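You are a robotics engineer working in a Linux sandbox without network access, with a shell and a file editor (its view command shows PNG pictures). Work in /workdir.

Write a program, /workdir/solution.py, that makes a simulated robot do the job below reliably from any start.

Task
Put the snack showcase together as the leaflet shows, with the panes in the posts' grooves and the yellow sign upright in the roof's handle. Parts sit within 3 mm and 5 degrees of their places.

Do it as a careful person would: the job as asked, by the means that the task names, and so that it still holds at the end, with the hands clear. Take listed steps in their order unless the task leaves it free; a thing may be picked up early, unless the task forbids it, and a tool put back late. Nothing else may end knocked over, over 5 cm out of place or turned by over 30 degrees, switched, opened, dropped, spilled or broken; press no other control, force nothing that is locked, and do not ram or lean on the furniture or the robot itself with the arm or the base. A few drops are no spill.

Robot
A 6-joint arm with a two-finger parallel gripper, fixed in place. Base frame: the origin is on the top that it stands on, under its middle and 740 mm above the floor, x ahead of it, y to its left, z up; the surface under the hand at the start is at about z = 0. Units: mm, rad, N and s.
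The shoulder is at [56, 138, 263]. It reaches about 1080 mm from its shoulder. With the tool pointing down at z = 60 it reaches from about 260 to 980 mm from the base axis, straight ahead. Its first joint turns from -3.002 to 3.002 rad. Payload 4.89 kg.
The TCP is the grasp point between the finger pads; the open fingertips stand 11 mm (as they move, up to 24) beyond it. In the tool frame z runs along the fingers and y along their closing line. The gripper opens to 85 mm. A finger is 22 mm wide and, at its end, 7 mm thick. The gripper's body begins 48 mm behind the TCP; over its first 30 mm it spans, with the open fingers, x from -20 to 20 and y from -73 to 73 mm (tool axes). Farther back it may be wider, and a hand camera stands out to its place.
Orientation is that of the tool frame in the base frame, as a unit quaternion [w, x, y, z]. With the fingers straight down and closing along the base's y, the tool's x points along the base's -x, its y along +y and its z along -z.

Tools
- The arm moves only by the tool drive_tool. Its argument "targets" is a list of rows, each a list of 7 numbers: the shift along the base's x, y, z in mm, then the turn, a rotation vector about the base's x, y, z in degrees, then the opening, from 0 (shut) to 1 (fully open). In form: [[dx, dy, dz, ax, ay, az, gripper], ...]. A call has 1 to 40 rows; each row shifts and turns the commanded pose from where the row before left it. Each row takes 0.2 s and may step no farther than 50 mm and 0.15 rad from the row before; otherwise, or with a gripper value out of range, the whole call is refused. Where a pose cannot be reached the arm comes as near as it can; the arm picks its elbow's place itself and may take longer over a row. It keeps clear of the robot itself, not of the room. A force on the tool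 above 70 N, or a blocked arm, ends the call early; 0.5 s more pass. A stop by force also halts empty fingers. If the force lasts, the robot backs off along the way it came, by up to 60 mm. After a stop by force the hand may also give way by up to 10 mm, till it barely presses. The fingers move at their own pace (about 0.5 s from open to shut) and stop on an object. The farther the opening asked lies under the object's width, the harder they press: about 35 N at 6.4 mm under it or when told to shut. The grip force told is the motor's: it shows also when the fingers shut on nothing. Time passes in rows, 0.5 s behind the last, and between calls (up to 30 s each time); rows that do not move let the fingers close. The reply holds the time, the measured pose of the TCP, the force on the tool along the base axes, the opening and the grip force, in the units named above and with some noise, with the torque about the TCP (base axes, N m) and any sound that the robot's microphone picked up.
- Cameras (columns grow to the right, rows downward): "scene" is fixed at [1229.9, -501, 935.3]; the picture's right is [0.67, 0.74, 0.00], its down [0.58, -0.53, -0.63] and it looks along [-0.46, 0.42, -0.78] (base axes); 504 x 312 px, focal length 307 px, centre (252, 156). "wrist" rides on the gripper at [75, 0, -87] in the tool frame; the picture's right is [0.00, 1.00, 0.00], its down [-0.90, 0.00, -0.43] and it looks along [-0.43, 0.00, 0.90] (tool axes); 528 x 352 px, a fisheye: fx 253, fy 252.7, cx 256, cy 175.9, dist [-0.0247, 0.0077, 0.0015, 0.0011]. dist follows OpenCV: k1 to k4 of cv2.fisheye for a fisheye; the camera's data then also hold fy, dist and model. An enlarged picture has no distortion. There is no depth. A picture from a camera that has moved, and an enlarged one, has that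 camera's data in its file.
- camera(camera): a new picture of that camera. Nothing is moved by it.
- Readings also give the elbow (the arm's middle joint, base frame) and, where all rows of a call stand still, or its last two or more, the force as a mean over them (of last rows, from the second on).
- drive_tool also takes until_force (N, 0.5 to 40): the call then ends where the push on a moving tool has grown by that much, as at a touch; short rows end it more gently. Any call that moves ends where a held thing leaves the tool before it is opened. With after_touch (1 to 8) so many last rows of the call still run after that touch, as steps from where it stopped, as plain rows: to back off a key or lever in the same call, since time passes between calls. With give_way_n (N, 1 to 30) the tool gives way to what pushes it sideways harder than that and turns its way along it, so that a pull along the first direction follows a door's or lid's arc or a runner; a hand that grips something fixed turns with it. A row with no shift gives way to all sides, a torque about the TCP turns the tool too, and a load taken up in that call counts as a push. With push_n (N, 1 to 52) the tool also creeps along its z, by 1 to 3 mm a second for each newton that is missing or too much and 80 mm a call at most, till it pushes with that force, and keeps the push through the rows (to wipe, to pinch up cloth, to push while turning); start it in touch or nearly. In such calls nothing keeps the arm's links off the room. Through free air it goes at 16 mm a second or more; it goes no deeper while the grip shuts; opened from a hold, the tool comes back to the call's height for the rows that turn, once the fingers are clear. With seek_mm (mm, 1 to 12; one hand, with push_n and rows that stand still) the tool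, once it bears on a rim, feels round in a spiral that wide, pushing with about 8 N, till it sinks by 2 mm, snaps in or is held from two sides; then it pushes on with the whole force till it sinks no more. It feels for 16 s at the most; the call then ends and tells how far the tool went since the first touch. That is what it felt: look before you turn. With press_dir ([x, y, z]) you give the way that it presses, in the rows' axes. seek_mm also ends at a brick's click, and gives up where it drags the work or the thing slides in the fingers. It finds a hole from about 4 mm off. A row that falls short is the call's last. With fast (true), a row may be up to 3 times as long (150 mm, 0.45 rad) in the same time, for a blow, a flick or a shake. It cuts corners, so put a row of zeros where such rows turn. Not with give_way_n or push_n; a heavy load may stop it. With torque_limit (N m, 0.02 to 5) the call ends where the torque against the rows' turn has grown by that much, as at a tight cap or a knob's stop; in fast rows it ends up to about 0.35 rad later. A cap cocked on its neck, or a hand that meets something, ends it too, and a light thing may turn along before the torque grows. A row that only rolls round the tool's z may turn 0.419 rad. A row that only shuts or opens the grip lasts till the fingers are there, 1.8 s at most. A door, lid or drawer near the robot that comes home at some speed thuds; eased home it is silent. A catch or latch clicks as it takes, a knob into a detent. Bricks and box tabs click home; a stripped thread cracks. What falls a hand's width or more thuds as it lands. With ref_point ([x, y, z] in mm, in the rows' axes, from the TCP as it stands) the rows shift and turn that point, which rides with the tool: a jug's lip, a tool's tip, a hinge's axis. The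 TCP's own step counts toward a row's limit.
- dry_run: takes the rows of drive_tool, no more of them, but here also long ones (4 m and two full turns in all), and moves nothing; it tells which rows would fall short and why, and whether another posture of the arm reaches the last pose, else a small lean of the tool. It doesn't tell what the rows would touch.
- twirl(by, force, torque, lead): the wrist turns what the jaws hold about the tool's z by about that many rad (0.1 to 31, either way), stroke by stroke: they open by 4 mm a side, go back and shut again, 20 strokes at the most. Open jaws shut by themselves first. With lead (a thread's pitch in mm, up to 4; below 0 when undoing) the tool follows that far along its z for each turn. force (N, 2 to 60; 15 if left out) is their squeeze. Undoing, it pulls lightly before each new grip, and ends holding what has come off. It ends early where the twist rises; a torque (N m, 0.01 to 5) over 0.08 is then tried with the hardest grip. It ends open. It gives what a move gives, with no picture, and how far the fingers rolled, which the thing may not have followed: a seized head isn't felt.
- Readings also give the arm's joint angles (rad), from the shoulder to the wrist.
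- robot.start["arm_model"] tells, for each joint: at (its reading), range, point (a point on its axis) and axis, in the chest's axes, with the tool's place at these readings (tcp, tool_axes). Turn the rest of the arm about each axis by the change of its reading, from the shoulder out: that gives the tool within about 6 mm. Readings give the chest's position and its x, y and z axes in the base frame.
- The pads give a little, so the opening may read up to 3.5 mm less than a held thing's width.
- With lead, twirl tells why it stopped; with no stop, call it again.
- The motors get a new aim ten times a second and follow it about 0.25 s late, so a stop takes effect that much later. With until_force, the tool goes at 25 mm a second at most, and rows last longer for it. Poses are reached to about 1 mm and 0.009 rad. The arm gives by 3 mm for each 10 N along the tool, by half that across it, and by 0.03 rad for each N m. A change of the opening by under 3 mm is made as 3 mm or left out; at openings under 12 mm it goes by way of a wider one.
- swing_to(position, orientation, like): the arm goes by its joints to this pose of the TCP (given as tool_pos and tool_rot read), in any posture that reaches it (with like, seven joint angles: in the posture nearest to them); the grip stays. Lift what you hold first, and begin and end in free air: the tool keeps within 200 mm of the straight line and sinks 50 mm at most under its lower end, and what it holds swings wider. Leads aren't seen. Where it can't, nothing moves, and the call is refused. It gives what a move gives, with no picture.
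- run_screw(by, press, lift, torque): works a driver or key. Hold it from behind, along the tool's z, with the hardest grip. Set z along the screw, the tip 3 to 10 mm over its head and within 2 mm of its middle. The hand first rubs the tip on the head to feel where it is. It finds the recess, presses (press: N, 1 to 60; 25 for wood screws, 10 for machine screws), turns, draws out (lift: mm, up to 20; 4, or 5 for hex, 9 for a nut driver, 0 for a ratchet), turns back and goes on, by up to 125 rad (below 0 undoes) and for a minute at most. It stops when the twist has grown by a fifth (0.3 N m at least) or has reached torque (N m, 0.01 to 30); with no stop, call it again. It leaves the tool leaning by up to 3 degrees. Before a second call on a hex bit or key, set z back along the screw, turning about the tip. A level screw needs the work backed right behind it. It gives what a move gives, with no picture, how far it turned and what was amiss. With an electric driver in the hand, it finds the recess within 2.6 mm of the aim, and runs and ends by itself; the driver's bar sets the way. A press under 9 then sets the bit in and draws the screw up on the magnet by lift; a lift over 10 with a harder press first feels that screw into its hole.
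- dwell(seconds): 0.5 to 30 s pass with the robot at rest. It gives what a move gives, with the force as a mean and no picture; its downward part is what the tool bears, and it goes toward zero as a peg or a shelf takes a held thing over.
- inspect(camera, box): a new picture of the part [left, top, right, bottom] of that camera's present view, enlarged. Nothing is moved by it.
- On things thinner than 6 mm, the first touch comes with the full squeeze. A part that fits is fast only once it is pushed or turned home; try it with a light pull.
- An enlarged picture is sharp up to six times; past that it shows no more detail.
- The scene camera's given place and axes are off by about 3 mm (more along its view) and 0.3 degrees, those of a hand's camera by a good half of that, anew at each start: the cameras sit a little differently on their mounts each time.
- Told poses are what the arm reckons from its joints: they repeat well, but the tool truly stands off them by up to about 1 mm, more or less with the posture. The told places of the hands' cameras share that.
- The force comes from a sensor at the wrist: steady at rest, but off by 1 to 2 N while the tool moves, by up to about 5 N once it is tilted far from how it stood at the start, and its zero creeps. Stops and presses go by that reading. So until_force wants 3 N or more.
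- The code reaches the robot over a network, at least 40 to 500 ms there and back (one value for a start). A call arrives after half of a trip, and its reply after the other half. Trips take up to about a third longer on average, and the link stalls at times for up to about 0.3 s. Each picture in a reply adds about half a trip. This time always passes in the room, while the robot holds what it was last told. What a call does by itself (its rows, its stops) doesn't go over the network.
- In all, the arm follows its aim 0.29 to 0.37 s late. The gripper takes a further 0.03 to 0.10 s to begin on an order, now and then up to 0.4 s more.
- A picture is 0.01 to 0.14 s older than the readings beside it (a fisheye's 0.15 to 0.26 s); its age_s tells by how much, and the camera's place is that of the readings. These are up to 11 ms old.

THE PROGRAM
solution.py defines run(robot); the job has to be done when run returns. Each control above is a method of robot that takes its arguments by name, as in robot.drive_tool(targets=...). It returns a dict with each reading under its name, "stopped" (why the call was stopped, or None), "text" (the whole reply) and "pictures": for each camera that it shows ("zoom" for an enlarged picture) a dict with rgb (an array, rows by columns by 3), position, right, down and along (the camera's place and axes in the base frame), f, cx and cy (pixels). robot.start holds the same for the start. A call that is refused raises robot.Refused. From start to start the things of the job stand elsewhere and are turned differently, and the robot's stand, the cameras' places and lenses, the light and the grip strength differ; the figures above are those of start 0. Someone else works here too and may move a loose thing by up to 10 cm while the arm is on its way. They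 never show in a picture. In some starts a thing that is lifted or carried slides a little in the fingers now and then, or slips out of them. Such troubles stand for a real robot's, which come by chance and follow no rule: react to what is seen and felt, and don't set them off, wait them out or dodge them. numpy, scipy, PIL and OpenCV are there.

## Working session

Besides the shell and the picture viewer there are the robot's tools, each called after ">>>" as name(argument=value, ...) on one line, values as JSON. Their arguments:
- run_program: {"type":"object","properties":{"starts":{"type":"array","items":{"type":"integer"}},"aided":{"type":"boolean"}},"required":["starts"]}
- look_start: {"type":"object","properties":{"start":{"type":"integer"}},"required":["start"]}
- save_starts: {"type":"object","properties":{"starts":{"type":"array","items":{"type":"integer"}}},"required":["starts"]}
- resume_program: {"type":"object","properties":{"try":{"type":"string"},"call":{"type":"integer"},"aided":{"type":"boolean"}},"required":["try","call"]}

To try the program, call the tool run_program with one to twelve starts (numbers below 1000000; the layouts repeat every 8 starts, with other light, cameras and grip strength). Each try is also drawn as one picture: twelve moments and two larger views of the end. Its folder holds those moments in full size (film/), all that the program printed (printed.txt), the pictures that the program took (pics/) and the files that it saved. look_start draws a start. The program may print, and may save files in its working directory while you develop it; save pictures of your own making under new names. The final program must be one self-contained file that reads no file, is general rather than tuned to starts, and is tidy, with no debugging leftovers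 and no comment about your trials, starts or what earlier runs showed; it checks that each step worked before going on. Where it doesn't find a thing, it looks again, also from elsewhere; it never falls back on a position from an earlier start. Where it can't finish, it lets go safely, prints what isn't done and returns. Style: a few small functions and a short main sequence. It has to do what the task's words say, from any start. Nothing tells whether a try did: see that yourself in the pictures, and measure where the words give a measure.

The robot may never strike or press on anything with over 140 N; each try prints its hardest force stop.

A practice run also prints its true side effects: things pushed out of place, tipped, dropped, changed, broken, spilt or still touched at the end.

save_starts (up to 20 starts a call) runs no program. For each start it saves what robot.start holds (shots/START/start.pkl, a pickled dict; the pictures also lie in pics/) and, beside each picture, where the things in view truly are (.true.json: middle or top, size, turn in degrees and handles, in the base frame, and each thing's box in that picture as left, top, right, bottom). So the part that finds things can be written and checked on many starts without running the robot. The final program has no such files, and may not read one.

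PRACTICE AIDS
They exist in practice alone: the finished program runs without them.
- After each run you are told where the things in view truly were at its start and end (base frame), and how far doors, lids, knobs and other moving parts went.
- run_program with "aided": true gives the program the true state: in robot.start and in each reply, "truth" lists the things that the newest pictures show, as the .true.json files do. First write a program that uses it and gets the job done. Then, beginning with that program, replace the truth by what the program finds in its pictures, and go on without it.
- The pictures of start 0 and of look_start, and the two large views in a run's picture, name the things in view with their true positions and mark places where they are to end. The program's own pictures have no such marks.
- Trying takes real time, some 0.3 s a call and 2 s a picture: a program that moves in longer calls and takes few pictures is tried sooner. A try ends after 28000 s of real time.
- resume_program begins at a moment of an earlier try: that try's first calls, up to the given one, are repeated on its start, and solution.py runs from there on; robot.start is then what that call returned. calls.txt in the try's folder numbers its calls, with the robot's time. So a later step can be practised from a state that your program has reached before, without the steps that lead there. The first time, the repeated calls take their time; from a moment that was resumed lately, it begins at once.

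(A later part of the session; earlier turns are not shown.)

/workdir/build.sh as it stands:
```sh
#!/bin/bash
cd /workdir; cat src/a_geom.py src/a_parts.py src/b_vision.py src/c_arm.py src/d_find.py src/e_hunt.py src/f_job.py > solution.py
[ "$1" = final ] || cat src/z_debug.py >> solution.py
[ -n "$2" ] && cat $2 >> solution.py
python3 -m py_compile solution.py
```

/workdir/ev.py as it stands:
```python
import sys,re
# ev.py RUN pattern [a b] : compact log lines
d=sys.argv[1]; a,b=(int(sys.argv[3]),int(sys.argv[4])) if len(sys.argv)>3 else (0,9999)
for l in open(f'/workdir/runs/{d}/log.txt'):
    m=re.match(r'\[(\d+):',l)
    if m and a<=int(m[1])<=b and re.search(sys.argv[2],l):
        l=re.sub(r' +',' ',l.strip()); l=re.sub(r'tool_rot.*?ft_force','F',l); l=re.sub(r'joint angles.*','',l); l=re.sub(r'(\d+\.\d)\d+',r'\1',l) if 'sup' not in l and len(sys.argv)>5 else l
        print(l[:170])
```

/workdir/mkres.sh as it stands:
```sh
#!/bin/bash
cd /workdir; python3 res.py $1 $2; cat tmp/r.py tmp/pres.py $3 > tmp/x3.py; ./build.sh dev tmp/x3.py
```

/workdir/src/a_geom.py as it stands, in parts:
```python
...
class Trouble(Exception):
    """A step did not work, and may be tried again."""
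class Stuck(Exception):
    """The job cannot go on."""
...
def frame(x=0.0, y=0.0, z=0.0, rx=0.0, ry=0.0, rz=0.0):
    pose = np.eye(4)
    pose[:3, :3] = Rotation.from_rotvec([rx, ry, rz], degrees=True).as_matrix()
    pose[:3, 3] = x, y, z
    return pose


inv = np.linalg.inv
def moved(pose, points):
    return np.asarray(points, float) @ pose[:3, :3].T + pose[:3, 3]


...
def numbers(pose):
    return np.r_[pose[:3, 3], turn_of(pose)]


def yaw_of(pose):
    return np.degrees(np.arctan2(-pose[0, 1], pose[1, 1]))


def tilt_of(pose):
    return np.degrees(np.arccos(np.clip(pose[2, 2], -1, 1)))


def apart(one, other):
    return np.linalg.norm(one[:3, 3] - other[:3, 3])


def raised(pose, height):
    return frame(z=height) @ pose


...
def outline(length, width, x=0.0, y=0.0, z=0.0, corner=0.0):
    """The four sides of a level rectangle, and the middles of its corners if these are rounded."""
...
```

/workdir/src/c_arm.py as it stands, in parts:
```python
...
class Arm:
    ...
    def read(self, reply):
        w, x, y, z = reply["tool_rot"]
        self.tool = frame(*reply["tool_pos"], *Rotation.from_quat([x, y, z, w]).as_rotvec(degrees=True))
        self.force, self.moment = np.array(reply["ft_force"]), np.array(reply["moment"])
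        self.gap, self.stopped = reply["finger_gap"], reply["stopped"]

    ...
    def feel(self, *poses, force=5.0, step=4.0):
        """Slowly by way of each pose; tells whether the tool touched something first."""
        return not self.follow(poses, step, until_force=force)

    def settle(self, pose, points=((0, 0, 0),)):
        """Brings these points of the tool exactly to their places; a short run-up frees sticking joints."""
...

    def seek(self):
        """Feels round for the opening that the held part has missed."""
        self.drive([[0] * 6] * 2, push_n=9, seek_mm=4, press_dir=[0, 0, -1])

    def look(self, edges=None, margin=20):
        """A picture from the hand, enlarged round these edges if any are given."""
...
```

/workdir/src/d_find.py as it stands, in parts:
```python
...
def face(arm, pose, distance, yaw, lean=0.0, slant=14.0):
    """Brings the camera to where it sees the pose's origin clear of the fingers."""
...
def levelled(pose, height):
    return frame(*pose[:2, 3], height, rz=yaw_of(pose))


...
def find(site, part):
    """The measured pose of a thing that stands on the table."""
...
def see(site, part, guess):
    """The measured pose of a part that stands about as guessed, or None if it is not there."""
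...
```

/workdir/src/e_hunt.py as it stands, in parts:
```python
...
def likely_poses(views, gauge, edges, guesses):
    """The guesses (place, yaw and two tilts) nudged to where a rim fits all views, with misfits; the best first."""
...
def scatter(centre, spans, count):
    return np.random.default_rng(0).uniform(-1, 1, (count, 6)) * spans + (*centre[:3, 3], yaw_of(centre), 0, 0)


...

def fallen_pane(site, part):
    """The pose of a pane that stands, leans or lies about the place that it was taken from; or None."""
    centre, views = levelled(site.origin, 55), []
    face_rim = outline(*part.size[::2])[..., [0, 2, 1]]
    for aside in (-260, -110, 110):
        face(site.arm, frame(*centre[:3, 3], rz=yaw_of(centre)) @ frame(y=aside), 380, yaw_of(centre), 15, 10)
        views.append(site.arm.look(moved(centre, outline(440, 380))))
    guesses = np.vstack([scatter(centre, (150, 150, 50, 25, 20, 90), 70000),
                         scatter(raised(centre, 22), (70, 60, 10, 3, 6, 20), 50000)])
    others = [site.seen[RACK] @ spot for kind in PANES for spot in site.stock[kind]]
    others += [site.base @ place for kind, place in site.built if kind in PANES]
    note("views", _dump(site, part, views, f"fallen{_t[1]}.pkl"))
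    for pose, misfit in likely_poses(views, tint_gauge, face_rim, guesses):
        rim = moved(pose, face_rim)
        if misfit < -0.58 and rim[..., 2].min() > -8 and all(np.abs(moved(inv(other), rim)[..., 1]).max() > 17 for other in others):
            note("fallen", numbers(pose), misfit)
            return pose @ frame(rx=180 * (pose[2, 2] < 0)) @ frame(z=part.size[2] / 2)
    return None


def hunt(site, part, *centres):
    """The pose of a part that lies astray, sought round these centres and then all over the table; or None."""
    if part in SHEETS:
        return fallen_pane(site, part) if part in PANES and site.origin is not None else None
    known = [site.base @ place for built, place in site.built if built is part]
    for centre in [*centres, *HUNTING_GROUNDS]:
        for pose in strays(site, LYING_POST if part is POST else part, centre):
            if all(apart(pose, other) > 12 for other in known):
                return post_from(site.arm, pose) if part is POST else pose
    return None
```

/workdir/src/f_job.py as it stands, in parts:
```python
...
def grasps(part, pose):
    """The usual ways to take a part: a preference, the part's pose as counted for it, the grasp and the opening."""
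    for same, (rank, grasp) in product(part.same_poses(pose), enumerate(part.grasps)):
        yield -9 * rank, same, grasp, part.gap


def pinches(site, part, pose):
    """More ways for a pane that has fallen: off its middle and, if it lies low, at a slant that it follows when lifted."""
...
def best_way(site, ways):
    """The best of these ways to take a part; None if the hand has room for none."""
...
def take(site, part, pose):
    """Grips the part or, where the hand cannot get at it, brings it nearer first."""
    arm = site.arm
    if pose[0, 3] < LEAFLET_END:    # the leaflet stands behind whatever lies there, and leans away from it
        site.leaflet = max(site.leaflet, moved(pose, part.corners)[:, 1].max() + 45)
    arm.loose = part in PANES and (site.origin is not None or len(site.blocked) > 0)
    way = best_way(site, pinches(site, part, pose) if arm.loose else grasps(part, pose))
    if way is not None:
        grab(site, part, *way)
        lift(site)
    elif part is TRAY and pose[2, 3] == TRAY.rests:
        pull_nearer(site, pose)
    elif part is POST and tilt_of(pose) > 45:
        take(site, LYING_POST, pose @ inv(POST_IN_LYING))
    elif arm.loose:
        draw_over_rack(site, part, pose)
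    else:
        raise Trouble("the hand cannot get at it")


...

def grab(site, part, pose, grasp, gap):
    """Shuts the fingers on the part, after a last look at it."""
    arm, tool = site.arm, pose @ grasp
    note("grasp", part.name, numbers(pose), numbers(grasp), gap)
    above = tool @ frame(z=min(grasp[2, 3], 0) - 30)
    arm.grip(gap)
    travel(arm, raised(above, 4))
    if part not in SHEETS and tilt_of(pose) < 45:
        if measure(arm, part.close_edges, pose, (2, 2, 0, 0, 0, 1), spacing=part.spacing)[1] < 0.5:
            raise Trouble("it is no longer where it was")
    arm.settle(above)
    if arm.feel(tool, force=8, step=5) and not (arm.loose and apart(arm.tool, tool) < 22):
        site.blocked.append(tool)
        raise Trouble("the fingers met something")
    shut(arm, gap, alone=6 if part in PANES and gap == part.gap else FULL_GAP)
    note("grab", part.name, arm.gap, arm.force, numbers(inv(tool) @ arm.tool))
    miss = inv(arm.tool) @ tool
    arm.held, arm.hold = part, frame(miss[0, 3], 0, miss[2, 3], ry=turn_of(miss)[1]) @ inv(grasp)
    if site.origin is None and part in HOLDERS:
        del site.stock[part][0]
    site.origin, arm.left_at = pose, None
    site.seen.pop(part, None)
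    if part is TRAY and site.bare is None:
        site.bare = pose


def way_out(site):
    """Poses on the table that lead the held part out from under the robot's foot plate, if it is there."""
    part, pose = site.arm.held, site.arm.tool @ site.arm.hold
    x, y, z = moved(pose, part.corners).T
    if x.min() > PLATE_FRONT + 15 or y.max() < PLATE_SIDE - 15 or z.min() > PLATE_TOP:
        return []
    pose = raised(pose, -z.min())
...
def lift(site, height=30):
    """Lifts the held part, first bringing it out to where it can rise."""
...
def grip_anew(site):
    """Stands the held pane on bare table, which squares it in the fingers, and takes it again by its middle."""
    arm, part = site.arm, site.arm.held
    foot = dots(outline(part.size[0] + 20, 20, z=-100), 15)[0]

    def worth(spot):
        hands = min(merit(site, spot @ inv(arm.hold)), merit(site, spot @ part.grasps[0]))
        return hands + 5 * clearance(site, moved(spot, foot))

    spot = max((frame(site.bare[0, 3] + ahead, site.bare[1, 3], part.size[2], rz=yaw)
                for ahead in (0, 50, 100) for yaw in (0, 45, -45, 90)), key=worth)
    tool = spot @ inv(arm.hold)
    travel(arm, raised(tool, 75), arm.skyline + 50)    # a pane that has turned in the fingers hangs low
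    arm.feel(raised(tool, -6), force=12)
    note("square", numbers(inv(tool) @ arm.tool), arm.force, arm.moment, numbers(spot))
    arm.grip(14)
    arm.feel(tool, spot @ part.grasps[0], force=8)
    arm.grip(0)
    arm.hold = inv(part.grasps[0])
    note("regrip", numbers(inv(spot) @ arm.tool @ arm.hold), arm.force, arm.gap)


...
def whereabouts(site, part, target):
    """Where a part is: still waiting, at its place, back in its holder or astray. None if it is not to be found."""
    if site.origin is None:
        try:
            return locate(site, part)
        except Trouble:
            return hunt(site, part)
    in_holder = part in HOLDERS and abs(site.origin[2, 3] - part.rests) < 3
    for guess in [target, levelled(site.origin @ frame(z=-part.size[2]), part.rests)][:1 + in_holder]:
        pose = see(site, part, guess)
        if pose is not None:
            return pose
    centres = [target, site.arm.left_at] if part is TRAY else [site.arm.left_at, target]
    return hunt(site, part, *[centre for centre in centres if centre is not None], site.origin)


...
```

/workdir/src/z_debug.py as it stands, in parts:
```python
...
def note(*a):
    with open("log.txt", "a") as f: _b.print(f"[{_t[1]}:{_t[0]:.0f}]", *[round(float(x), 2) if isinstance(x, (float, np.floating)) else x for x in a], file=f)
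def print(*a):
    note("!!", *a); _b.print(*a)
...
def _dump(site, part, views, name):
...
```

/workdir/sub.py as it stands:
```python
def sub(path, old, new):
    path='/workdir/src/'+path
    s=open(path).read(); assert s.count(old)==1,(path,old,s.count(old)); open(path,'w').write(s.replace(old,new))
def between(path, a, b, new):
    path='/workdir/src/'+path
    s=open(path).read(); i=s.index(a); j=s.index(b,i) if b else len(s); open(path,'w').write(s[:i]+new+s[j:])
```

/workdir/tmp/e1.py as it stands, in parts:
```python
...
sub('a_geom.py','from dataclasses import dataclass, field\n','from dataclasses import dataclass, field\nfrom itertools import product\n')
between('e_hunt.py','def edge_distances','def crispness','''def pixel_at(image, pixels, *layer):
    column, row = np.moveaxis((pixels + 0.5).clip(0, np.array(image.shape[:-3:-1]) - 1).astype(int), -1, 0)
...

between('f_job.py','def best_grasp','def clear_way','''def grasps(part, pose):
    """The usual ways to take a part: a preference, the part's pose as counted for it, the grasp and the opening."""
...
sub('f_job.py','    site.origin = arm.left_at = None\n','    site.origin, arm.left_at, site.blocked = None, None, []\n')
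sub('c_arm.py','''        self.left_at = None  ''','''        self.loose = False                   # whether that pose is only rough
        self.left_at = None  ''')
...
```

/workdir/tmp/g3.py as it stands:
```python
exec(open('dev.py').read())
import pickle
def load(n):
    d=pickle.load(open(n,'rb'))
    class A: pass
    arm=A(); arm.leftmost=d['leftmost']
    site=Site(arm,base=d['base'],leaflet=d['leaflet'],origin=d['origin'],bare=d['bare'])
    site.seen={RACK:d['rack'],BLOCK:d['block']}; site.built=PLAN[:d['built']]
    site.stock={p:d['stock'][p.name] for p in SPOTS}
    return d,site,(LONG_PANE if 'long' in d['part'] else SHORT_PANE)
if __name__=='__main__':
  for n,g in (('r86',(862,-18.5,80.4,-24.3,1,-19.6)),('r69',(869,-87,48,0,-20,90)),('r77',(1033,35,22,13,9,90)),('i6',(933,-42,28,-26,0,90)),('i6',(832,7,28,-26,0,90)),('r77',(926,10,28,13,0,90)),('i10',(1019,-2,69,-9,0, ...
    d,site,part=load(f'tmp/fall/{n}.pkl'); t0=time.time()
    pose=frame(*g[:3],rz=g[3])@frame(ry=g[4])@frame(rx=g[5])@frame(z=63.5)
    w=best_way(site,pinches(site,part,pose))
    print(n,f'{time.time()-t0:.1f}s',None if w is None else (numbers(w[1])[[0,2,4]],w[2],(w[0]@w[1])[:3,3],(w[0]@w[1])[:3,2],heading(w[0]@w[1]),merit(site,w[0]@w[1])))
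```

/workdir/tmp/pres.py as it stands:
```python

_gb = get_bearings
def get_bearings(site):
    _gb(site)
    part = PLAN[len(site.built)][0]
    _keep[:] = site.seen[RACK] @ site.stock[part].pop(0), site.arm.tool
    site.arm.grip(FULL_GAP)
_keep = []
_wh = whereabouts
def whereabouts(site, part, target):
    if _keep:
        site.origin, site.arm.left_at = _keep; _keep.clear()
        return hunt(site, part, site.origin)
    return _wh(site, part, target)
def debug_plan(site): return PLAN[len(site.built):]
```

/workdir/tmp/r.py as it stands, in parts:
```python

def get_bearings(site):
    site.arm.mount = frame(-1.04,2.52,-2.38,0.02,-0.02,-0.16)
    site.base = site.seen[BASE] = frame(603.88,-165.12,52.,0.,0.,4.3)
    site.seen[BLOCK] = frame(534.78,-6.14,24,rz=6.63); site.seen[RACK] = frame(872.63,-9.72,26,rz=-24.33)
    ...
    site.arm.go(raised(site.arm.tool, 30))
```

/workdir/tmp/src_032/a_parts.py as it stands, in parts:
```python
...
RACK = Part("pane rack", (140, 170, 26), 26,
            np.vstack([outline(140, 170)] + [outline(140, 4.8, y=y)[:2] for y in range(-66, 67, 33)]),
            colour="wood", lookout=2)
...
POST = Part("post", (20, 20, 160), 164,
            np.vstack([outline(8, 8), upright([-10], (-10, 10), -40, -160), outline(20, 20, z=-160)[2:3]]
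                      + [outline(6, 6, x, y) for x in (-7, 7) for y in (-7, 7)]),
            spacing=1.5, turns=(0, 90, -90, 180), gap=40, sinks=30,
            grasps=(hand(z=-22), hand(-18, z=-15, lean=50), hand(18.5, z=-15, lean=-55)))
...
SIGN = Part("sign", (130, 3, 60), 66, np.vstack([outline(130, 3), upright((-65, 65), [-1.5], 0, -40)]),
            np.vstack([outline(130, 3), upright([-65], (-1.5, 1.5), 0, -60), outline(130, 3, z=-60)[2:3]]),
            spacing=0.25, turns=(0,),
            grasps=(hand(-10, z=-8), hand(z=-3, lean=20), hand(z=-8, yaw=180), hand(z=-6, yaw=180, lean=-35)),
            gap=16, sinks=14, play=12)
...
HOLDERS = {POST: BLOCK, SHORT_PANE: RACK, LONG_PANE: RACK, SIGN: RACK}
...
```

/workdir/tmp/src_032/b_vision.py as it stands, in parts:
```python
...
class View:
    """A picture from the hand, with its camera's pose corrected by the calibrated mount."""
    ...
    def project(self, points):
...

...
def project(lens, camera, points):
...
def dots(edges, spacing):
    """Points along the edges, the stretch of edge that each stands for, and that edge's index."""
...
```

```bash
cd /workdir && python3 - <<'E'
from sub import *
between('e_hunt.py','def fallen_pane','def hunt','''def in_slot(site, part, pose):
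    """The pose of a pane, measured finer if it stands in a slot of the rack."""
    along, across, _ = moved(inv(site.seen[RACK]) @ pose, (0, 0, -part.size[2]))
    slot = 33 * np.round(across / 33)
    if tilt_of(pose) > 9 or abs(across - slot) > 7 or abs(slot) > 66:
        return pose
    upright_there = site.seen[RACK] @ frame(along, slot, part.rests - RACK.rests)
    pose = see(site, part, upright_there)
    return upright_there if pose is None else pose


def fallen_pane(site, part):
    """The pose of a pane that stands, leans or lies about the place that it was taken from; or None."""
    centre, views = levelled(site.origin @ frame(z=-part.size[2] / 2), 55), []
    face_rim = outline(*part.size[::2])[..., [0, 2, 1]]
    with suppress(Trouble):
        find(site, RACK)
    for aside in (-260, -110, 110):
        face(site.arm, centre @ frame(y=aside), 380, yaw_of(centre), 15, 10)
        views.append(site.arm.look(moved(centre, outline(440, 380))))
    guesses = np.vstack([scatter(centre, (150, 150, 50, 25, 20, 90), 70000),
                         scatter(raised(centre, 22), (70, 60, 10, 3, 6, 20), 50000)])
    others = [site.seen[RACK] @ spot for kind in PANES for spot in site.stock[kind]]
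    others += [site.base @ place for kind, place in site.built if kind in PANES]
    note("views", _dump(site, part, views, f"fallen{_t[1]}.pkl"))
    for pose, misfit in likely_poses(views, tint_gauge, face_rim, guesses):
        rim = moved(pose, face_rim)
        new = all(np.abs(moved(inv(other), rim)[..., 1]).max() > 17 for other in others)
        if misfit < -0.58 and rim[..., 2].min() > -8 and new:
            note("fallen", numbers(pose), misfit)
            return in_slot(site, part, pose @ frame(rx=180 * (pose[2, 2] < 0)) @ frame(z=part.size[2] / 2))
    return None


''')
sub('f_job.py','''    arm.hold = inv(part.grasps[0])
''','''    arm.hold, site.origin = inv(part.grasps[0]), spot
''')
between('f_job.py','    in_holder = part in HOLDERS','    centres = [target','''    in_holder = part in (POST, SIGN) and abs(site.origin[2, 3] - part.rests) < 3
    for guess in [target, levelled(site.origin @ frame(z=-part.size[2]), part.rests)][:1 + in_holder]:
        pose = see(site, part, guess)
        if pose is not None:
            return pose
''')
E
./mkres.sh 032_start86 8
```

```text
(no output)
```

>>> resume_program(try="032_start86", call=339, aided=true)

```text
start 86: the program ran to its end; ended at 1167 s after 224 calls; force stops 0; side effects: none; picture: runs/041_start86/film.png
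truly, at the start (base frame, mm): showcase base middle [604.0, -165.0, 29.0], turned 4.0 degrees; water pan middle [295.0, -12.0, 14.0], turned 19.0 degrees; snack tray middle [819.0, -289.0, 10.0], turned 6.0 degrees; snack tray middle [927.0, -295.0, 10.0], turned -6.0 degrees; snack tray middle [1055.0, -252.0, 10.0], turned -13.0 degrees; corner post middle [446.0, -16.0, 84.0], turned 7.0 degrees; corner post middle [506.0, -9.0, 84.0], turned 7.0 degrees; corner post middle [565.0, -2.0, 84.0], turned 7.0 degrees; corner post middle [625.0, 5.0, 84.0], turned 7.0 degrees; short pane middle [860.0, -37.0, 70.0], turned -25.0 degrees; short pane middle [874.0, -7.0, 70.0], turned -25.0 degrees; long pane middle [888.0, 23.0, 70.0], turned -25.0 degrees; long pane middle [901.0, 53.0, 70.0], turned -25.0 degrees; showcase roof middle [283.0, -220.0, 20.0], turned 0.0 degrees; snack sign middle [846.0, -69.0, 36.0], turned -25.0 degrees; post block middle [535.0, -5.0, 12.0], turned 7.0 degrees
truly, at the end (base frame, mm): showcase base middle [604.0, -165.0, 29.0], turned 4.0 degrees; snack tray middle [605.0, -166.0, 62.0], turned 4.0 degrees; snack tray middle [526.0, -171.0, 62.0], turned 4.0 degrees; snack tray middle [683.0, -159.0, 62.0], turned 4.0 degrees; corner post middle [728.0, -76.0, 102.0], turned 4.0 degrees; corner post middle [480.0, -254.0, 102.0], turned 3.0 degrees; corner post middle [740.0, -235.0, 102.0], turned 4.0 degrees; short pane middle [474.0, -175.0, 116.0], turned 94.0 degrees; short pane middle [734.0, -155.0, 116.0], turned 94.0 degrees; long pane middle [598.0, -86.0, 116.0], turned 4.0 degrees; long pane middle [611.0, -245.0, 116.0], turned 5.0 degrees; showcase roof middle [603.0, -165.0, 192.0], turned 4.0 degrees; snack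 sign middle [604.0, -166.0, 228.0], turned 4.0 degrees; post block middle [535.0, -5.0, 12.0], turned 7.0 degrees
the showcase is together
```

```bash
cd /workdir; ./mkres.sh 031_start77 10
```

```text
(no output)
```

>>> resume_program(try="031_start77", call=374, aided=true)

```text
start 77: the program ran to its end; ended at 942 s after 157 calls; force stops 0; side effects: none; picture: runs/042_start77/film.png
truly, at the start (base frame, mm): showcase base middle [605.0, -151.0, 29.0], turned 4.0 degrees; water pan middle [283.0, -17.0, 14.0], turned 0.0 degrees; snack tray middle [822.0, -222.0, 10.0], turned -9.0 degrees; snack tray middle [926.0, -222.0, 10.0], turned 1.0 degrees; snack tray middle [1054.0, -192.0, 10.0], turned -1.0 degrees; corner post middle [450.0, 43.0, 84.0], turned -12.0 degrees; corner post middle [508.0, 30.0, 84.0], turned -12.0 degrees; corner post middle [567.0, 18.0, 84.0], turned -12.0 degrees; corner post middle [626.0, 6.0, 84.0], turned -12.0 degrees; short pane middle [937.0, -17.0, 70.0], turned 14.0 degrees; short pane middle [929.0, 15.0, 70.0], turned 14.0 degrees; long pane middle [921.0, 47.0, 70.0], turned 14.0 degrees; long pane middle [914.0, 79.0, 70.0], turned 14.0 degrees; showcase roof middle [243.0, -205.0, 20.0], turned 4.0 degrees; snack sign middle [945.0, -51.0, 36.0], turned 14.0 degrees; leaflet middle [326.0, 229.0, 133.0], turned 8.0 degrees
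truly, at the end (base frame, mm): showcase base middle [605.0, -151.0, 29.0], turned 4.0 degrees; water pan middle [605.0, -151.0, 36.0], turned 5.0 degrees; snack tray middle [606.0, -151.0, 62.0], turned 4.0 degrees; snack tray middle [528.0, -157.0, 62.0], turned 4.0 degrees; snack tray middle [685.0, -145.0, 62.0], turned 4.0 degrees; corner post middle [470.0, -81.0, 102.0], turned 4.0 degrees; corner post middle [729.0, -62.0, 102.0], turned 4.0 degrees; corner post middle [482.0, -241.0, 102.0], turned 4.0 degrees; corner post middle [741.0, -221.0, 102.0], turned 4.0 degrees; short pane middle [476.0, -161.0, 116.0], turned 95.0 degrees; short pane middle [734.0, -141.0, 116.0], turned 94.0 degrees; long pane middle [917.0, -239.0, 28.0], turned -2.0 degrees; long pane middle [903.0, -238.0, 32.0], turned -4.0 degrees; showcase roof middle [243.0, -205.0, 20.0], turned 4.0 degrees; snack sign middle [903.0, -307.0, 36.0], turned -2.0 degrees; post block middle [538.0, 24.0, 12.0], turned -12.0 degrees
long pane: it slipped out of the fingers
long pane: no long pane is to be seen
no long pane is to be seen; not done: long pane, long pane, roof, sign
```

```bash
cd /workdir && python3 ev.py 042_start77 'fallen|grasp|grab|double|square|regrip|!!|reply|carry|lower|touch|see|follow|press|drawn' | head -32
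```

```text
[0:673] reply: t: 673.4 | tool_pos: [920.9, 47.9, 298.7] | F: [-1.1, -2.2, 0.8] | moment: [0.33, -0.12, 0.05] | finger_gap: 0.0 | gripper_force: 21.5 | 
[16:692] fallen [1035.14 39.61 19.83 88.48 17.01 2.05] -0.84
[20:717] press [ 44.19 0.98 28.3 -119.42 118.73 -15.96] [-0.4 -1.5 2.6]
[21:723] drawn [ -65.51 1.03 27.9 -119.17 118.82 -15.97] [-0.1 -0.9 3. ]
[27:733] follow [ 0.03 -0.25 0. 0. 0. -0.01] 1.0
[36:743] see long pane [ 0. 12.56 -0.62 -5.68 -0. 0. ] 0.43
[49:761] fallen [915.8 66.09 70.22 -17.74 -4.26 12.31] -0.67
[49:761] grasp long pane [909.11 84.76 130.54 -17.74 -4.26 12.31] [ 0. 0. -5. 0. 180. 0.] 16.0
[55:781] double 9.2
[58:786] double 8.7
[61:790] double 7.6
[64:794] double 6.9
[67:798] double 6.0
[70:802] grab long pane 4.8 [ 0.4 -0.4 0.2] [ 0.07 0.57 -25.15 0.13 0.04 0.2 ]
[74:819] reply: t: 818.6 | tool_pos: [920.2, -220.6, 201.0] | F: [-0.7, -0.7, 0.2] | moment: [0.1, -0.1, -0.01] | finger_gap: 0.0 | gripper_force: 21.9 | 
[74:819] !! long pane: it slipped out of the fingers
[83:828] follow [-0.06 0.09 0. 0. 0. -0.04] 1.0
[91:838] see long pane [ 0. 12.39 -0.61 -5.6 -0. -0. ] 0.36
[125:889] !! long pane: no long pane is to be seen
[134:906] follow [ 0.13 0.06 0. 0. 0. -0.02] 1.0
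[142:916] see long pane [-0. 12.16 -0.58 -5.49 -0. 0. ] 0.36
[155:931] !! no long pane is to be seen; not done: long pane, long pane, roof, sign
```

View /workdir/runs/042_start77/film.png

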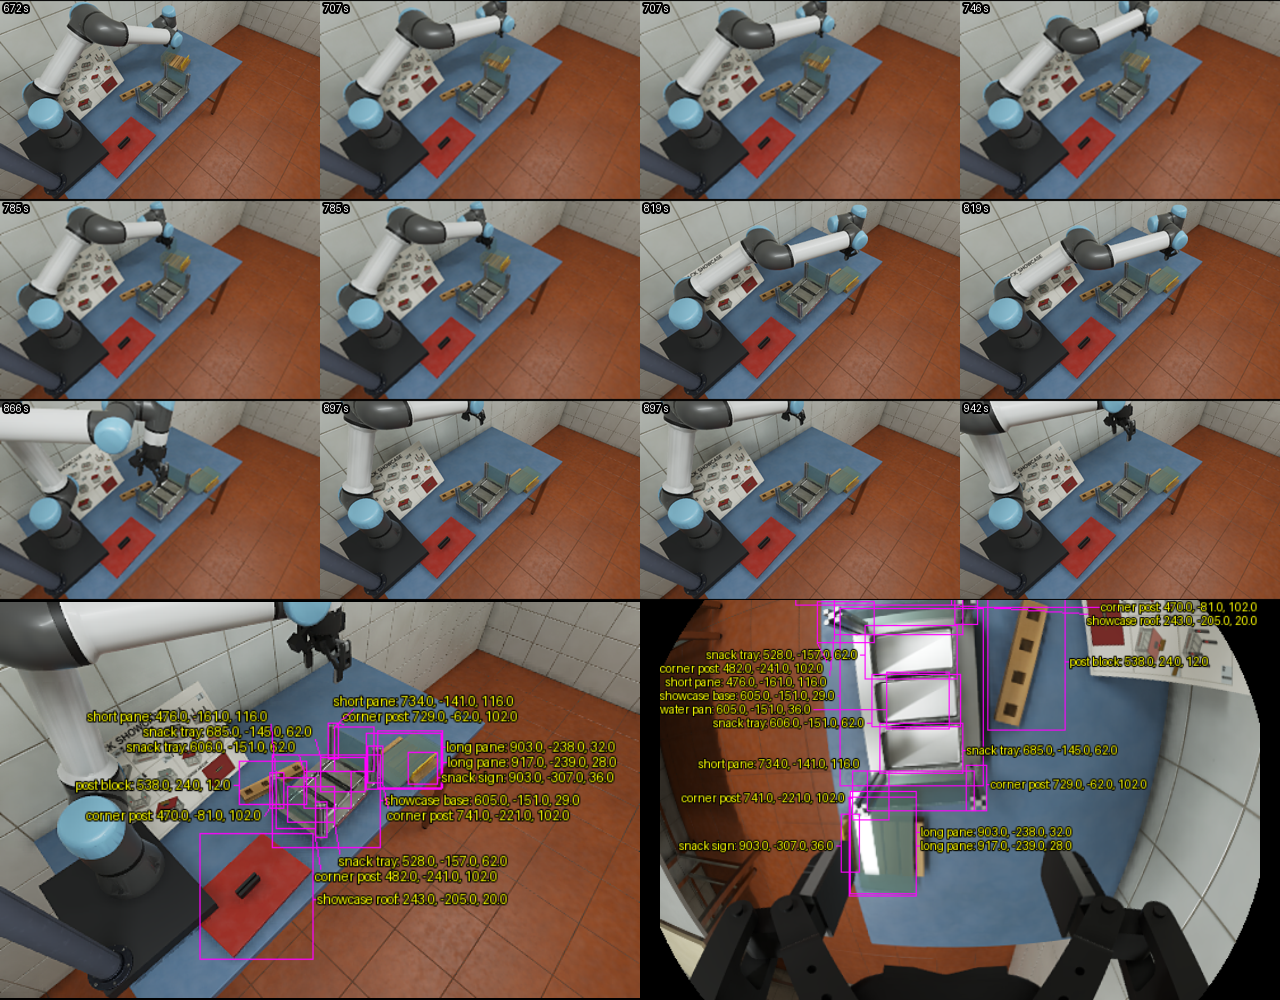

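```bash
cd /workdir && ls runs/04[0-2]*/fallen*.pkl && cp runs/042_start77/fallen48.pkl tmp/fall/d77.pkl && cp runs/042_start77/fallen15.pkl tmp/fall/n77.pkl && cp runs/040_start86/fallen70.pkl tmp/x86.pkl; cp runs/041_start86/fallen*.pkl tmp/fall/m86.pkl; cp runs/040_start86/fallen12.pkl tmp/fall/l86.pkl; cat > tmp/g6.py <<'E'
exec(open('tmp/g3.py').read().split("if __name__")[0])
def cands(n,k=4):
    d,site,part=load(n)
    views=[View(l,d['mount'],gap) for l,gap in d['views']]
    centre=levelled(site.origin@frame(z=-63.5),55); face_rim = outline(*part.size[::2])[..., [0, 2, 1]]
    guesses = np.vstack([scatter(centre, (150, 150, 50, 25, 20, 90), 70000), scatter(raised(centre, 22), (70, 60, 10, 3, 6, 20), 50000)])
    others = [site.seen[RACK] @ spot for kind in PANES for spot in site.stock[kind]]
    kept=[]
    for pose, misfit in likely_poses(views, tint_gauge, face_rim, guesses):
        if len(kept)<k and all(apart(pose,q)>20 for q,_ in kept): kept.append((pose,misfit))
    return d,site,part,views,face_rim,kept
if __name__=='__main__':
    d,site,part,views,rim,kept=cands(sys.argv[1])
    print([(t['name'],t['centre'],t['tilt']) for t in d['truth'] if t['centre'][0]>790])
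    ims=[]
    for v in views:
        im=np.ascontiguousarray(v.lens['rgb'][:,:,::-1])
        for (p,m),c in zip(kept,[(0,0,255),(0,255,255),(255,0,255),(255,255,255)]):
            for u in v.project(moved(p,dots(rim,14)[0])): cv2.circle(im,(int(u[0]),int(u[1])),1,c,-1)
        ims.append(cv2.resize(im,None,fx=420/im.shape[0],fy=420/im.shape[0]))
    for p,m in kept: print(numbers(inv(site.seen[RACK])@p),round(m,2))
    cv2.imwrite('tmp/o.png',np.hstack(ims))
E
./build.sh dev; python3 tmp/g6.py tmp/fall/d77.pkl
```

```text
runs/040_start86/fallen12.pkl
runs/040_start86/fallen70.pkl
runs/041_start86/fallen15.pkl
runs/042_start77/fallen124.pkl
runs/042_start77/fallen15.pkl
runs/042_start77/fallen154.pkl
runs/042_start77/fallen48.pkl
[('long pane', [933.0, 12.0, 28.0], 90), ('long pane', [914.0, 79.0, 70.0], 2), ('snack sign', [936.0, -56.0, 36.0], 6), ('pane stand', [930.0, 13.0, 13.0], 0)]
[-0.63 65.37 47.79 -3.18  0.27  0.3 ] -0.73
[  5.69  -5.89 -15.91  82.56  -6.19   5.04] -0.65
[  1.04  -0.05   9.87 -86.27   1.62   3.  ] -0.63
[ -4.72  12.83  36.93 -73.08   6.15   7.35] -0.49
```

View /workdir/tmp/o.png

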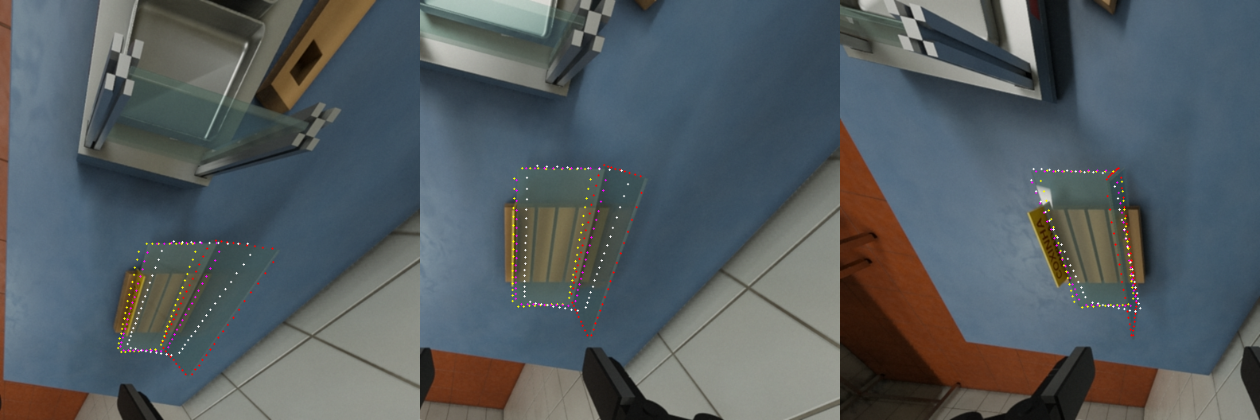

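```bash
cd /workdir && python3 - <<'E'
from sub import *
between('e_hunt.py','def likely_poses','def scatter','''def placed(points, guesses):
    """The points as each guess (place, yaw and two tilts) puts them."""
    turns = Rotation.from_euler("ZYX", guesses[:, 3:], degrees=True).as_matrix()
    return points @ turns.transpose(0, 2, 1) + guesses[:, None, :3]


def likely_poses(views, gauge, edges, guesses, possible=lambda guesses: guesses):
    """The guesses nudged to where a rim fits all views, with their misfits; the best first."""
    dice, gauges = np.random.default_rng(0), [(view, gauge(view)) for view in views]
    rim = np.linspace(*edges.transpose(1, 0, 2), 11, axis=1)[:, 1::2]

    def misfits(tries, reach):
        points = placed(rim.reshape(-1, 3), tries).reshape(-1, *rim.shape)
        sights = ((view.project(points), misfit) for view, misfit in gauges)
        return np.mean([misfit(at, at[:, :, -1:] - at[:, :, :1], reach).mean((1, 2)) for at, misfit in sights], 0)

    guesses = possible(guesses)
    guesses = guesses[np.argsort(misfits(guesses, 14))[:400]]
    for spread in np.geomspace(8, 0.3, 14):
        nudges = dice.normal(0, spread, (30, *guesses.shape)) * (dice.random((30, *guesses.shape)) < 0.5)
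        tries = possible(np.vstack([guesses, *(guesses + nudges)]))
        costs = misfits(tries, 2 + spread).reshape(-1, len(guesses))
        guesses, costs = tries[costs.argmin(0) * len(guesses) + np.arange(len(guesses))], costs.min(0)
    for cost, (*place, yaw, pitch, roll) in zip(np.sort(costs), guesses[np.argsort(costs)]):
        yield frame(*place, rz=yaw) @ frame(ry=pitch) @ frame(rx=roll), cost


''')
between('e_hunt.py','def fallen_pane','def hunt','''def pane_poses(site, part, views, centre):
    """Poses of a pane's middle in which it rests on the table, on the rack or in a slot, and fits the views."""
    rim, rack = outline(*part.size[::2])[..., [0, 2, 1]], site.seen[RACK]
    points = np.linspace(*rim.transpose(1, 0, 2), 12).reshape(-1, 3)

    def resting(guesses):
        x, y, z = np.moveaxis(moved(inv(rack), placed(points, guesses)), -1, 0)
        slotted = (np.abs(guesses[:, 5:]) < 6) & (np.abs(y - 33 * np.round(y / 33)) < 5)
        floor = np.where((np.abs(x) < 70) & (np.abs(y) < 85), -20 * slotted, -RACK.rests)
        return guesses + np.outer((floor - z).max(1) + 1, np.eye(6)[2])

    others = [rack @ spot for kind in PANES for spot in site.stock[kind]]
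    others += [site.base @ place for kind, place in site.built if kind in PANES]
    guesses = np.vstack([scatter(centre, (150, 150, 0, 25, 20, 90), 50000), scatter(centre, (70, 60, 0, 3, 3, 22), 20000)])
    for pose, misfit in likely_poses(views, tint_gauge, rim, guesses, resting):
        if all(np.abs(moved(inv(other) @ pose, rim)[..., 1]).max() > 17 for other in others):
            yield pose, misfit


def fallen_pane(site, part):
    """The pose of a pane that stands, leans or lies about the place that it was taken from; or None."""
    centre, views = levelled(site.origin @ frame(z=-part.size[2] / 2), 55), []
    with suppress(Trouble):
        find(site, RACK)
    for aside in (-260, -110, 110):
        face(site.arm, centre @ frame(y=aside), 380, yaw_of(centre), 15, 10)
        views.append(site.arm.look(moved(centre, outline(440, 380))))
    note("views", _dump(site, part, views, f"fallen{_t[1]}.pkl"))
    pose, misfit = next(pane_poses(site, part, views, centre), (None, 0))
    if misfit > -0.55:
        return None
    note("fallen", numbers(pose), misfit)
    return in_slot(site, part, pose @ frame(rx=180 * (pose[2, 2] < 0)) @ frame(z=part.size[2] / 2))


''')
E
cat > tmp/g7.py <<'E'
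exec(open('tmp/g3.py').read().split("if __name__")[0])
from multiprocessing import Pool
def job(n):
    d,site,part=load(f'tmp/fall/{n}.pkl'); t0=time.process_time()
    views=[View(l,d['mount'],gap) for l,gap in d['views']]
    centre=levelled(site.origin@frame(z=-63.5),55)
    others = [site.seen[RACK] @ spot for kind in PANES for spot in site.stock[kind]]
    T=[t for t in d['truth'] if t['name']==d['part'] and t['centre'][0]>780 and (t['tilt']>10 or all(abs(moved(inv(o),t['centre'])[1])>8 for o in others))]
    T=T[0] if T else dict(centre=[0,0,0],tilt=-1)
    out=[];kept=[]
    for pose, misfit in pane_poses(site,part,views,centre):
        if len(kept)<2 and all(apart(pose,k)>20 for k in kept):
            kept.append(pose); e=-moved(inv(pose),T['centre'])
            out.append(f"{e.round(0)} t{np.degrees(np.arcsin(abs(pose[2,1]))):.0f}/{T['tilt']} {misfit:.2f}")
    return f"{n:5s}"+' | '.join(out)+f' {time.process_time()-t0:.0f}s'
if __name__=='__main__':
    with Pool(2) as p: print('\n'.join(p.map(job,[f[9:-4] for f in sorted(glob.glob('tmp/fall/*.pkl')) if len(sys.argv)<2 or re.match(sys.argv[1],f[9:])])))
E
cp tmp/x86.pkl tmp/fall/x86.pkl; ./build.sh dev; time python3 tmp/g7.py
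```

```text
d77  [-2. -4.  3.] t86/90 -0.65 | [-5. -2. 61.] t38/90 -0.63 7s
i1   [-2. -1.  4.] t2/4 -0.69 | [-2. -6. 26.] t7/4 -0.44 6s
i10  [-1. -1.  2.] t3/4 -0.64 | [-2. -6. 22.] t4/4 -0.45 7s
i4   [-1. -2. 16.] t2/2 -0.64 | [-50.  70.  46.] t22/2 -0.45 6s
i6   [-1. -3.  3.] t87/90 -0.68 | [ -1.   2. -31.] t85/90 -0.57 7s
i9   [ 1. -3.  7.] t1/3 -0.65 | [-6. 25.  3.] t27/3 -0.41 8s
l86  [2. 3. 8.] t25/18 -0.56 | [ 4.  8. 29.] t15/18 -0.52 7s
m86  [ 1. -1.  6.] t18/18 -0.58 | [12.  8. 29.] t12/18 -0.50 8s
n69  [-1. -2.  3.] t68/90 -0.93 | [ 87. 142.  27.] t6/90 -0.54 7s
n69b [ 2. -3.  1.] t88/90 -0.75 | [128. 274.  38.] t10/90 -0.59 11s
n77  [ 1. -1. -4.] t81/90 -0.86 | [-13.  12.   5.] t75/90 -0.68 7s
n86  [2. 1. 5.] t23/18 -0.56 | [ 5.  8. 29.] t15/18 -0.51 10s
r69  [ 1. -1. -2.] t70/90 -0.93 | [11. 18. -2.] t83/90 -0.52 8s
r77  [ 3. -0. -3.] t81/90 -0.91 | [-11. -13.  -3.] t75/90 -0.63 8s
r86  [-1. -2.  7.] t19/18 -0.75 | [35. 16.  8.] t35/18 -0.45 8s
x86  [-76. 228. 128.] t10/90 -0.56 | [-75. 214. 172.] t21/90 -0.48 9s
real	1m4.488s
user	1m28.416s
sys	0m36.805s
```

```bash
cd /workdir && python3 - <<'E'
from sub import *
sub('e_hunt.py','''        return guesses + np.outer((floor - z).max(1) + 1, np.eye(6)[2])
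''','''        sunk = (floor - z).max(1)
        return guesses + np.outer(np.clip(0, sunk - 6, sunk + 2), np.eye(6)[2])
''')
sub('e_hunt.py','''    for aside in (-260, -110, 110):
        face(site.arm, centre @ frame(y=aside), 380, yaw_of(centre), 15, 10)
''','''    for aside, lean in ((-260, 15), (-110, 15), (110, 15), (40, 38), (-60, 33)):
        face(site.arm, centre @ frame(y=aside), 380, yaw_of(centre), lean, 10)
''')
E
cat > tmp/pstop.py <<'E'

_take = take; _takes = [0]
def take(site, part, pose):
    _takes[0] += 1
    if _takes[0] == 1 and best_way(site, pinches(site, part, pose)) is None: return _take(site, part, pose)
    raise Stuck("data only")
def stand_clear(site): pass
E
./mkres.sh 031_start77 10 tmp/pstop.py
```

```text
(no output)
```

>>> resume_program(try="031_start77", call=374, aided=true)

```text
start 77: the program ran to its end; ended at 773 s after 60 calls; force stops 0; side effects: none; picture: runs/043_start77/film.png
truly, at the start (base frame, mm): showcase base middle [605.0, -151.0, 29.0], turned 4.0 degrees; water pan middle [283.0, -17.0, 14.0], turned 0.0 degrees; snack tray middle [822.0, -222.0, 10.0], turned -9.0 degrees; snack tray middle [926.0, -222.0, 10.0], turned 1.0 degrees; snack tray middle [1054.0, -192.0, 10.0], turned -1.0 degrees; corner post middle [450.0, 43.0, 84.0], turned -12.0 degrees; corner post middle [508.0, 30.0, 84.0], turned -12.0 degrees; corner post middle [567.0, 18.0, 84.0], turned -12.0 degrees; corner post middle [626.0, 6.0, 84.0], turned -12.0 degrees; short pane middle [937.0, -17.0, 70.0], turned 14.0 degrees; short pane middle [929.0, 15.0, 70.0], turned 14.0 degrees; long pane middle [921.0, 47.0, 70.0], turned 14.0 degrees; long pane middle [914.0, 79.0, 70.0], turned 14.0 degrees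; showcase roof middle [243.0, -205.0, 20.0], turned 4.0 degrees; snack sign middle [945.0, -51.0, 36.0], turned 14.0 degrees; leaflet middle [326.0, 229.0, 133.0], turned 8.0 degrees
truly, at the end (base frame, mm): showcase base middle [605.0, -151.0, 29.0], turned 4.0 degrees; snack tray middle [606.0, -151.0, 62.0], turned 4.0 degrees; snack tray middle [528.0, -157.0, 62.0], turned 4.0 degrees; snack tray middle [685.0, -145.0, 62.0], turned 4.0 degrees; corner post middle [470.0, -81.0, 102.0], turned 4.0 degrees; corner post middle [729.0, -62.0, 102.0], turned 4.0 degrees; corner post middle [482.0, -241.0, 102.0], turned 4.0 degrees; corner post middle [741.0, -221.0, 102.0], turned 4.0 degrees; short pane middle [476.0, -161.0, 116.0], turned 95.0 degrees; short pane middle [734.0, -141.0, 116.0], turned 94.0 degrees; long pane middle [934.0, 12.0, 28.0], turned 14.0 degrees; long pane middle [914.0, 79.0, 70.0], turned 14.0 degrees; showcase roof middle [243.0, -205.0, 20.0], turned 4.0 degrees; snack sign middle [936.0, -56.0, 36.0], turned 14.0 degrees; pane stand middle [930.0, 13.0, 13.0], turned 14.0 degrees; post block middle [538.0, 24.0, 12.0], turned -12.0 degrees
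data only; not done: long pane, long pane, roof, sign
```

```bash
cd /workdir && ./mkres.sh 032_start86 8 tmp/pstop.py
```

```text
(no output)
```

>>> resume_program(try="032_start86", call=339, aided=true)

```text
start 86: the program ran to its end; ended at 682 s after 22 calls; force stops 0; side effects: none; picture: runs/044_start86/film.png
truly, at the start (base frame, mm): showcase base middle [604.0, -165.0, 29.0], turned 4.0 degrees; water pan middle [295.0, -12.0, 14.0], turned 19.0 degrees; snack tray middle [819.0, -289.0, 10.0], turned 6.0 degrees; snack tray middle [927.0, -295.0, 10.0], turned -6.0 degrees; snack tray middle [1055.0, -252.0, 10.0], turned -13.0 degrees; corner post middle [446.0, -16.0, 84.0], turned 7.0 degrees; corner post middle [506.0, -9.0, 84.0], turned 7.0 degrees; corner post middle [565.0, -2.0, 84.0], turned 7.0 degrees; corner post middle [625.0, 5.0, 84.0], turned 7.0 degrees; short pane middle [860.0, -37.0, 70.0], turned -25.0 degrees; short pane middle [874.0, -7.0, 70.0], turned -25.0 degrees; long pane middle [888.0, 23.0, 70.0], turned -25.0 degrees; long pane middle [901.0, 53.0, 70.0], turned -25.0 degrees; showcase roof middle [283.0, -220.0, 20.0], turned 0.0 degrees; snack sign middle [846.0, -69.0, 36.0], turned -25.0 degrees; post block middle [535.0, -5.0, 12.0], turned 7.0 degrees
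truly, at the end (base frame, mm): showcase base middle [604.0, -165.0, 29.0], turned 4.0 degrees; water pan middle [603.0, -166.0, 36.0], turned 4.0 degrees; snack tray middle [605.0, -166.0, 62.0], turned 4.0 degrees; snack tray middle [526.0, -171.0, 62.0], turned 4.0 degrees; snack tray middle [683.0, -159.0, 62.0], turned 4.0 degrees; corner post middle [469.0, -95.0, 102.0], turned 4.0 degrees; corner post middle [728.0, -76.0, 102.0], turned 4.0 degrees; corner post middle [480.0, -254.0, 102.0], turned 4.0 degrees; corner post middle [740.0, -235.0, 102.0], turned 4.0 degrees; short pane middle [862.0, -20.0, 82.0], turned -25.0 degrees; short pane middle [875.0, -6.0, 69.0], turned -24.0 degrees; long pane middle [888.0, 23.0, 70.0], turned -24.0 degrees; long pane middle [901.0, 53.0, 70.0], turned -24.0 degrees; showcase roof middle [283.0, -220.0, 20.0], turned 0.0 degrees; snack sign middle [846.0, -69.0, 36.0], turned -24.0 degrees; post block middle [535.0, -5.0, 12.0], turned 7.0 degrees
data only; not done: short pane, short pane, long pane, long pane, roof, sign
```

```bash
cd /workdir && ls runs/04[34]*/fallen*.pkl; set -- $(ls -tr runs/043_start77/fallen*.pkl | sort -V); cp $1 tmp/fall/v77a.pkl; cp $2 tmp/fall/v77b.pkl; cp runs/044_start86/fallen*.pkl tmp/fall/v86.pkl
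sed -i 's/    views=\[View(l,d\[.mount.\],gap) for l,gap in d\[.views.\]\]/&\n    if len(sys.argv)>2: views=[views[int(c)] for c in sys.argv[2]]/' tmp/g7.py; for c in 012 01234 0123 0124 0234; do echo == $c; python3 tmp/g7.py v $c; done; python3 - <<'E'
import pickle,cv2,numpy as np
rows=[]
for n in ('v77b','v86'):
    d=pickle.load(open(f'tmp/fall/{n}.pkl','rb'))
    rows.append(np.hstack([cv2.resize(np.ascontiguousarray(l['rgb'][:,:,::-1]),(450,380)) for l,_ in d['views'][2:]]))
cv2.imwrite('tmp/o.png',np.vstack(rows))
E
```

```text
runs/043_start77/fallen21.pkl
runs/043_start77/fallen59.pkl
runs/044_start86/fallen21.pkl
== 012
v77a [-1.  1.  4.] t81/90 -0.86 | [-16. -12.  -1.] t76/90 -0.68 6s
v77b [-3. -3.  3.] t87/90 -0.63 | [-5.  0. 60.] t42/90 -0.62 6s
v86  [ 2. -0. -2.] t18/18 -0.58 | [ 5. 19.  4.] t38/18 -0.54 6s
== 01234
v77a [0. 1. 4.] t81/90 -0.85 | [-14. -11.  -5.] t76/90 -0.61 9s
v77b [-3. -2.  1.] t85/90 -0.62 | [-5.  0. 60.] t39/90 -0.54 9s
v86  [1. 1. 1.] t19/18 -0.68 | [ 6. -0. 21.] t18/18 -0.51 8s
== 0123
v77a [ 0. -2. -4.] t81/90 -0.85 | [-15.  -9.  -2.] t77/90 -0.68 8s
v77b [-3. -3.  1.] t85/90 -0.62 | [-5. -1. 61.] t38/90 -0.57 8s
v86  [ 0. -1. 10.] t19/18 -0.64 | [10. 18.  7.] t38/18 -0.49 8s
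== 0124
v77a [-0. -2. -4.] t81/90 -0.87 | [-15. -10.  -2.] t76/90 -0.66 8s
v77b [-3. -4.  2.] t87/90 -0.63 | [-5.  1. 60.] t42/90 -0.60 8s
v86  [ 1. -1.  5.] t18/18 -0.66 | [ 6. 18. 20.] t7/18 -0.48 7s
== 0234
v77a [0. 1. 4.] t81/90 -0.85 | [-17.   9.   3.] t77/90 -0.60 8s
v77b [-2. -2.  1.] t85/90 -0.65 | [-5. -1. 60.] t39/90 -0.52 8s
v86  [2. 1. 2.] t19/18 -0.65 | [ 9.  1. 21.] t17/18 -0.57 8s
```

View /workdir/tmp/o.png

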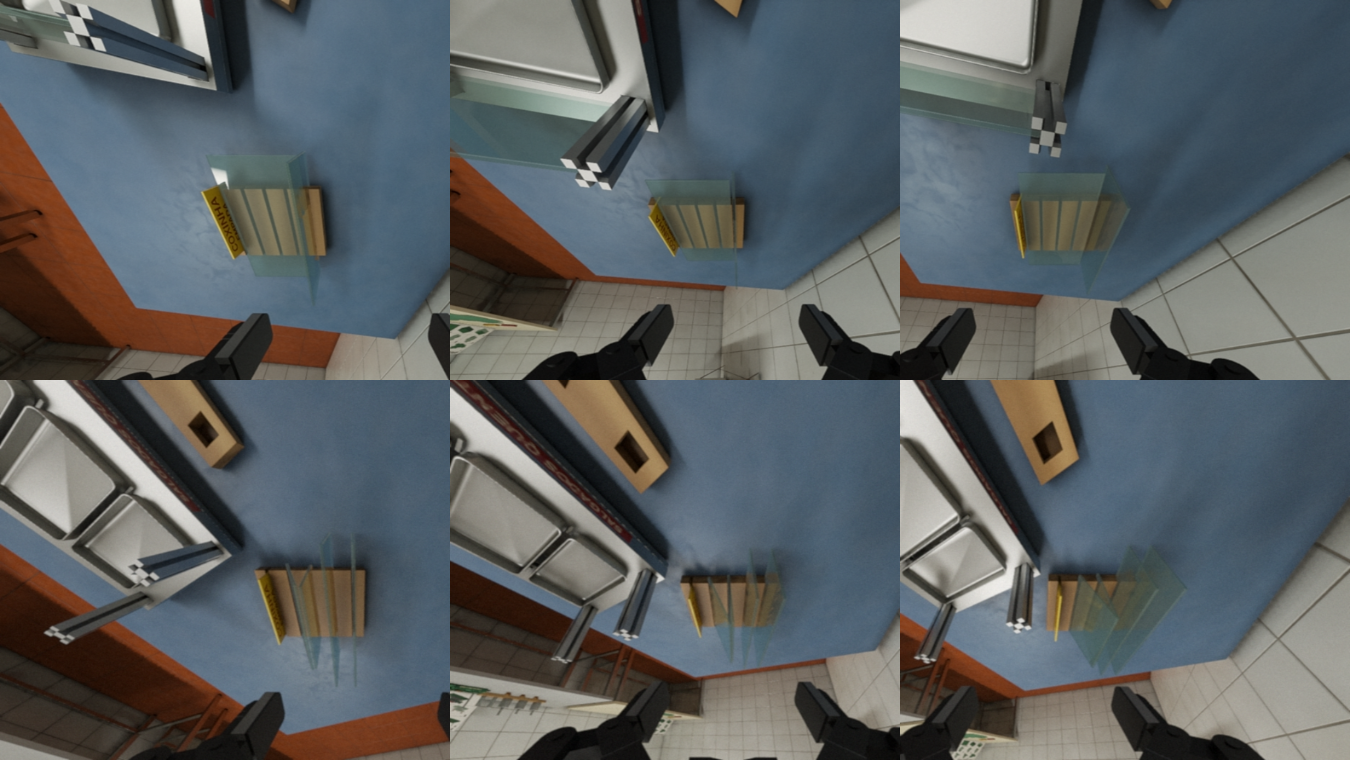

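```bash
cd /workdir && python3 - <<'E'
from sub import *
sub('c_arm.py','''    def seek(self):''','''    def weigh(self):
        self.read(self.robot.dwell(seconds=0.5))
        return -self.force[2]

    def seek(self):''')
sub('f_job.py','''        grab(site, part, *way)
        lift(site)
''','''        pick_up(site, part, *way)
''')
sub('f_job.py','''def grab(site, part, pose, grasp, gap):
    """Shuts the fingers on the part, after a last look at it."""''','''def pick_up(site, part, pose, grasp, gap):
    """Shuts the fingers on the part, after a last look at it, and lifts it."""''')
sub('f_job.py','''    arm.settle(above)
    if arm.feel(tool, force=8''','''    arm.settle(above)
    tare = arm.weigh()
    if arm.feel(tool, force=8''')
sub('f_job.py','''        site.bare = pose
''','''        site.bare = pose
    lift(site)
    note("weight", part.name, arm.weigh() - tare)
    if part in HOLDERS and arm.weigh() > tare + 3.5:
        arm.feel(tool)
        arm.held = None
        site.blocked.append(tool)
        raise Trouble("its holder comes up with it")
''')
sub('e_hunt.py','misfit > -0.55','misfit > -0.52')
E
./mkres.sh 031_start77 10
```

```text
(no output)
```

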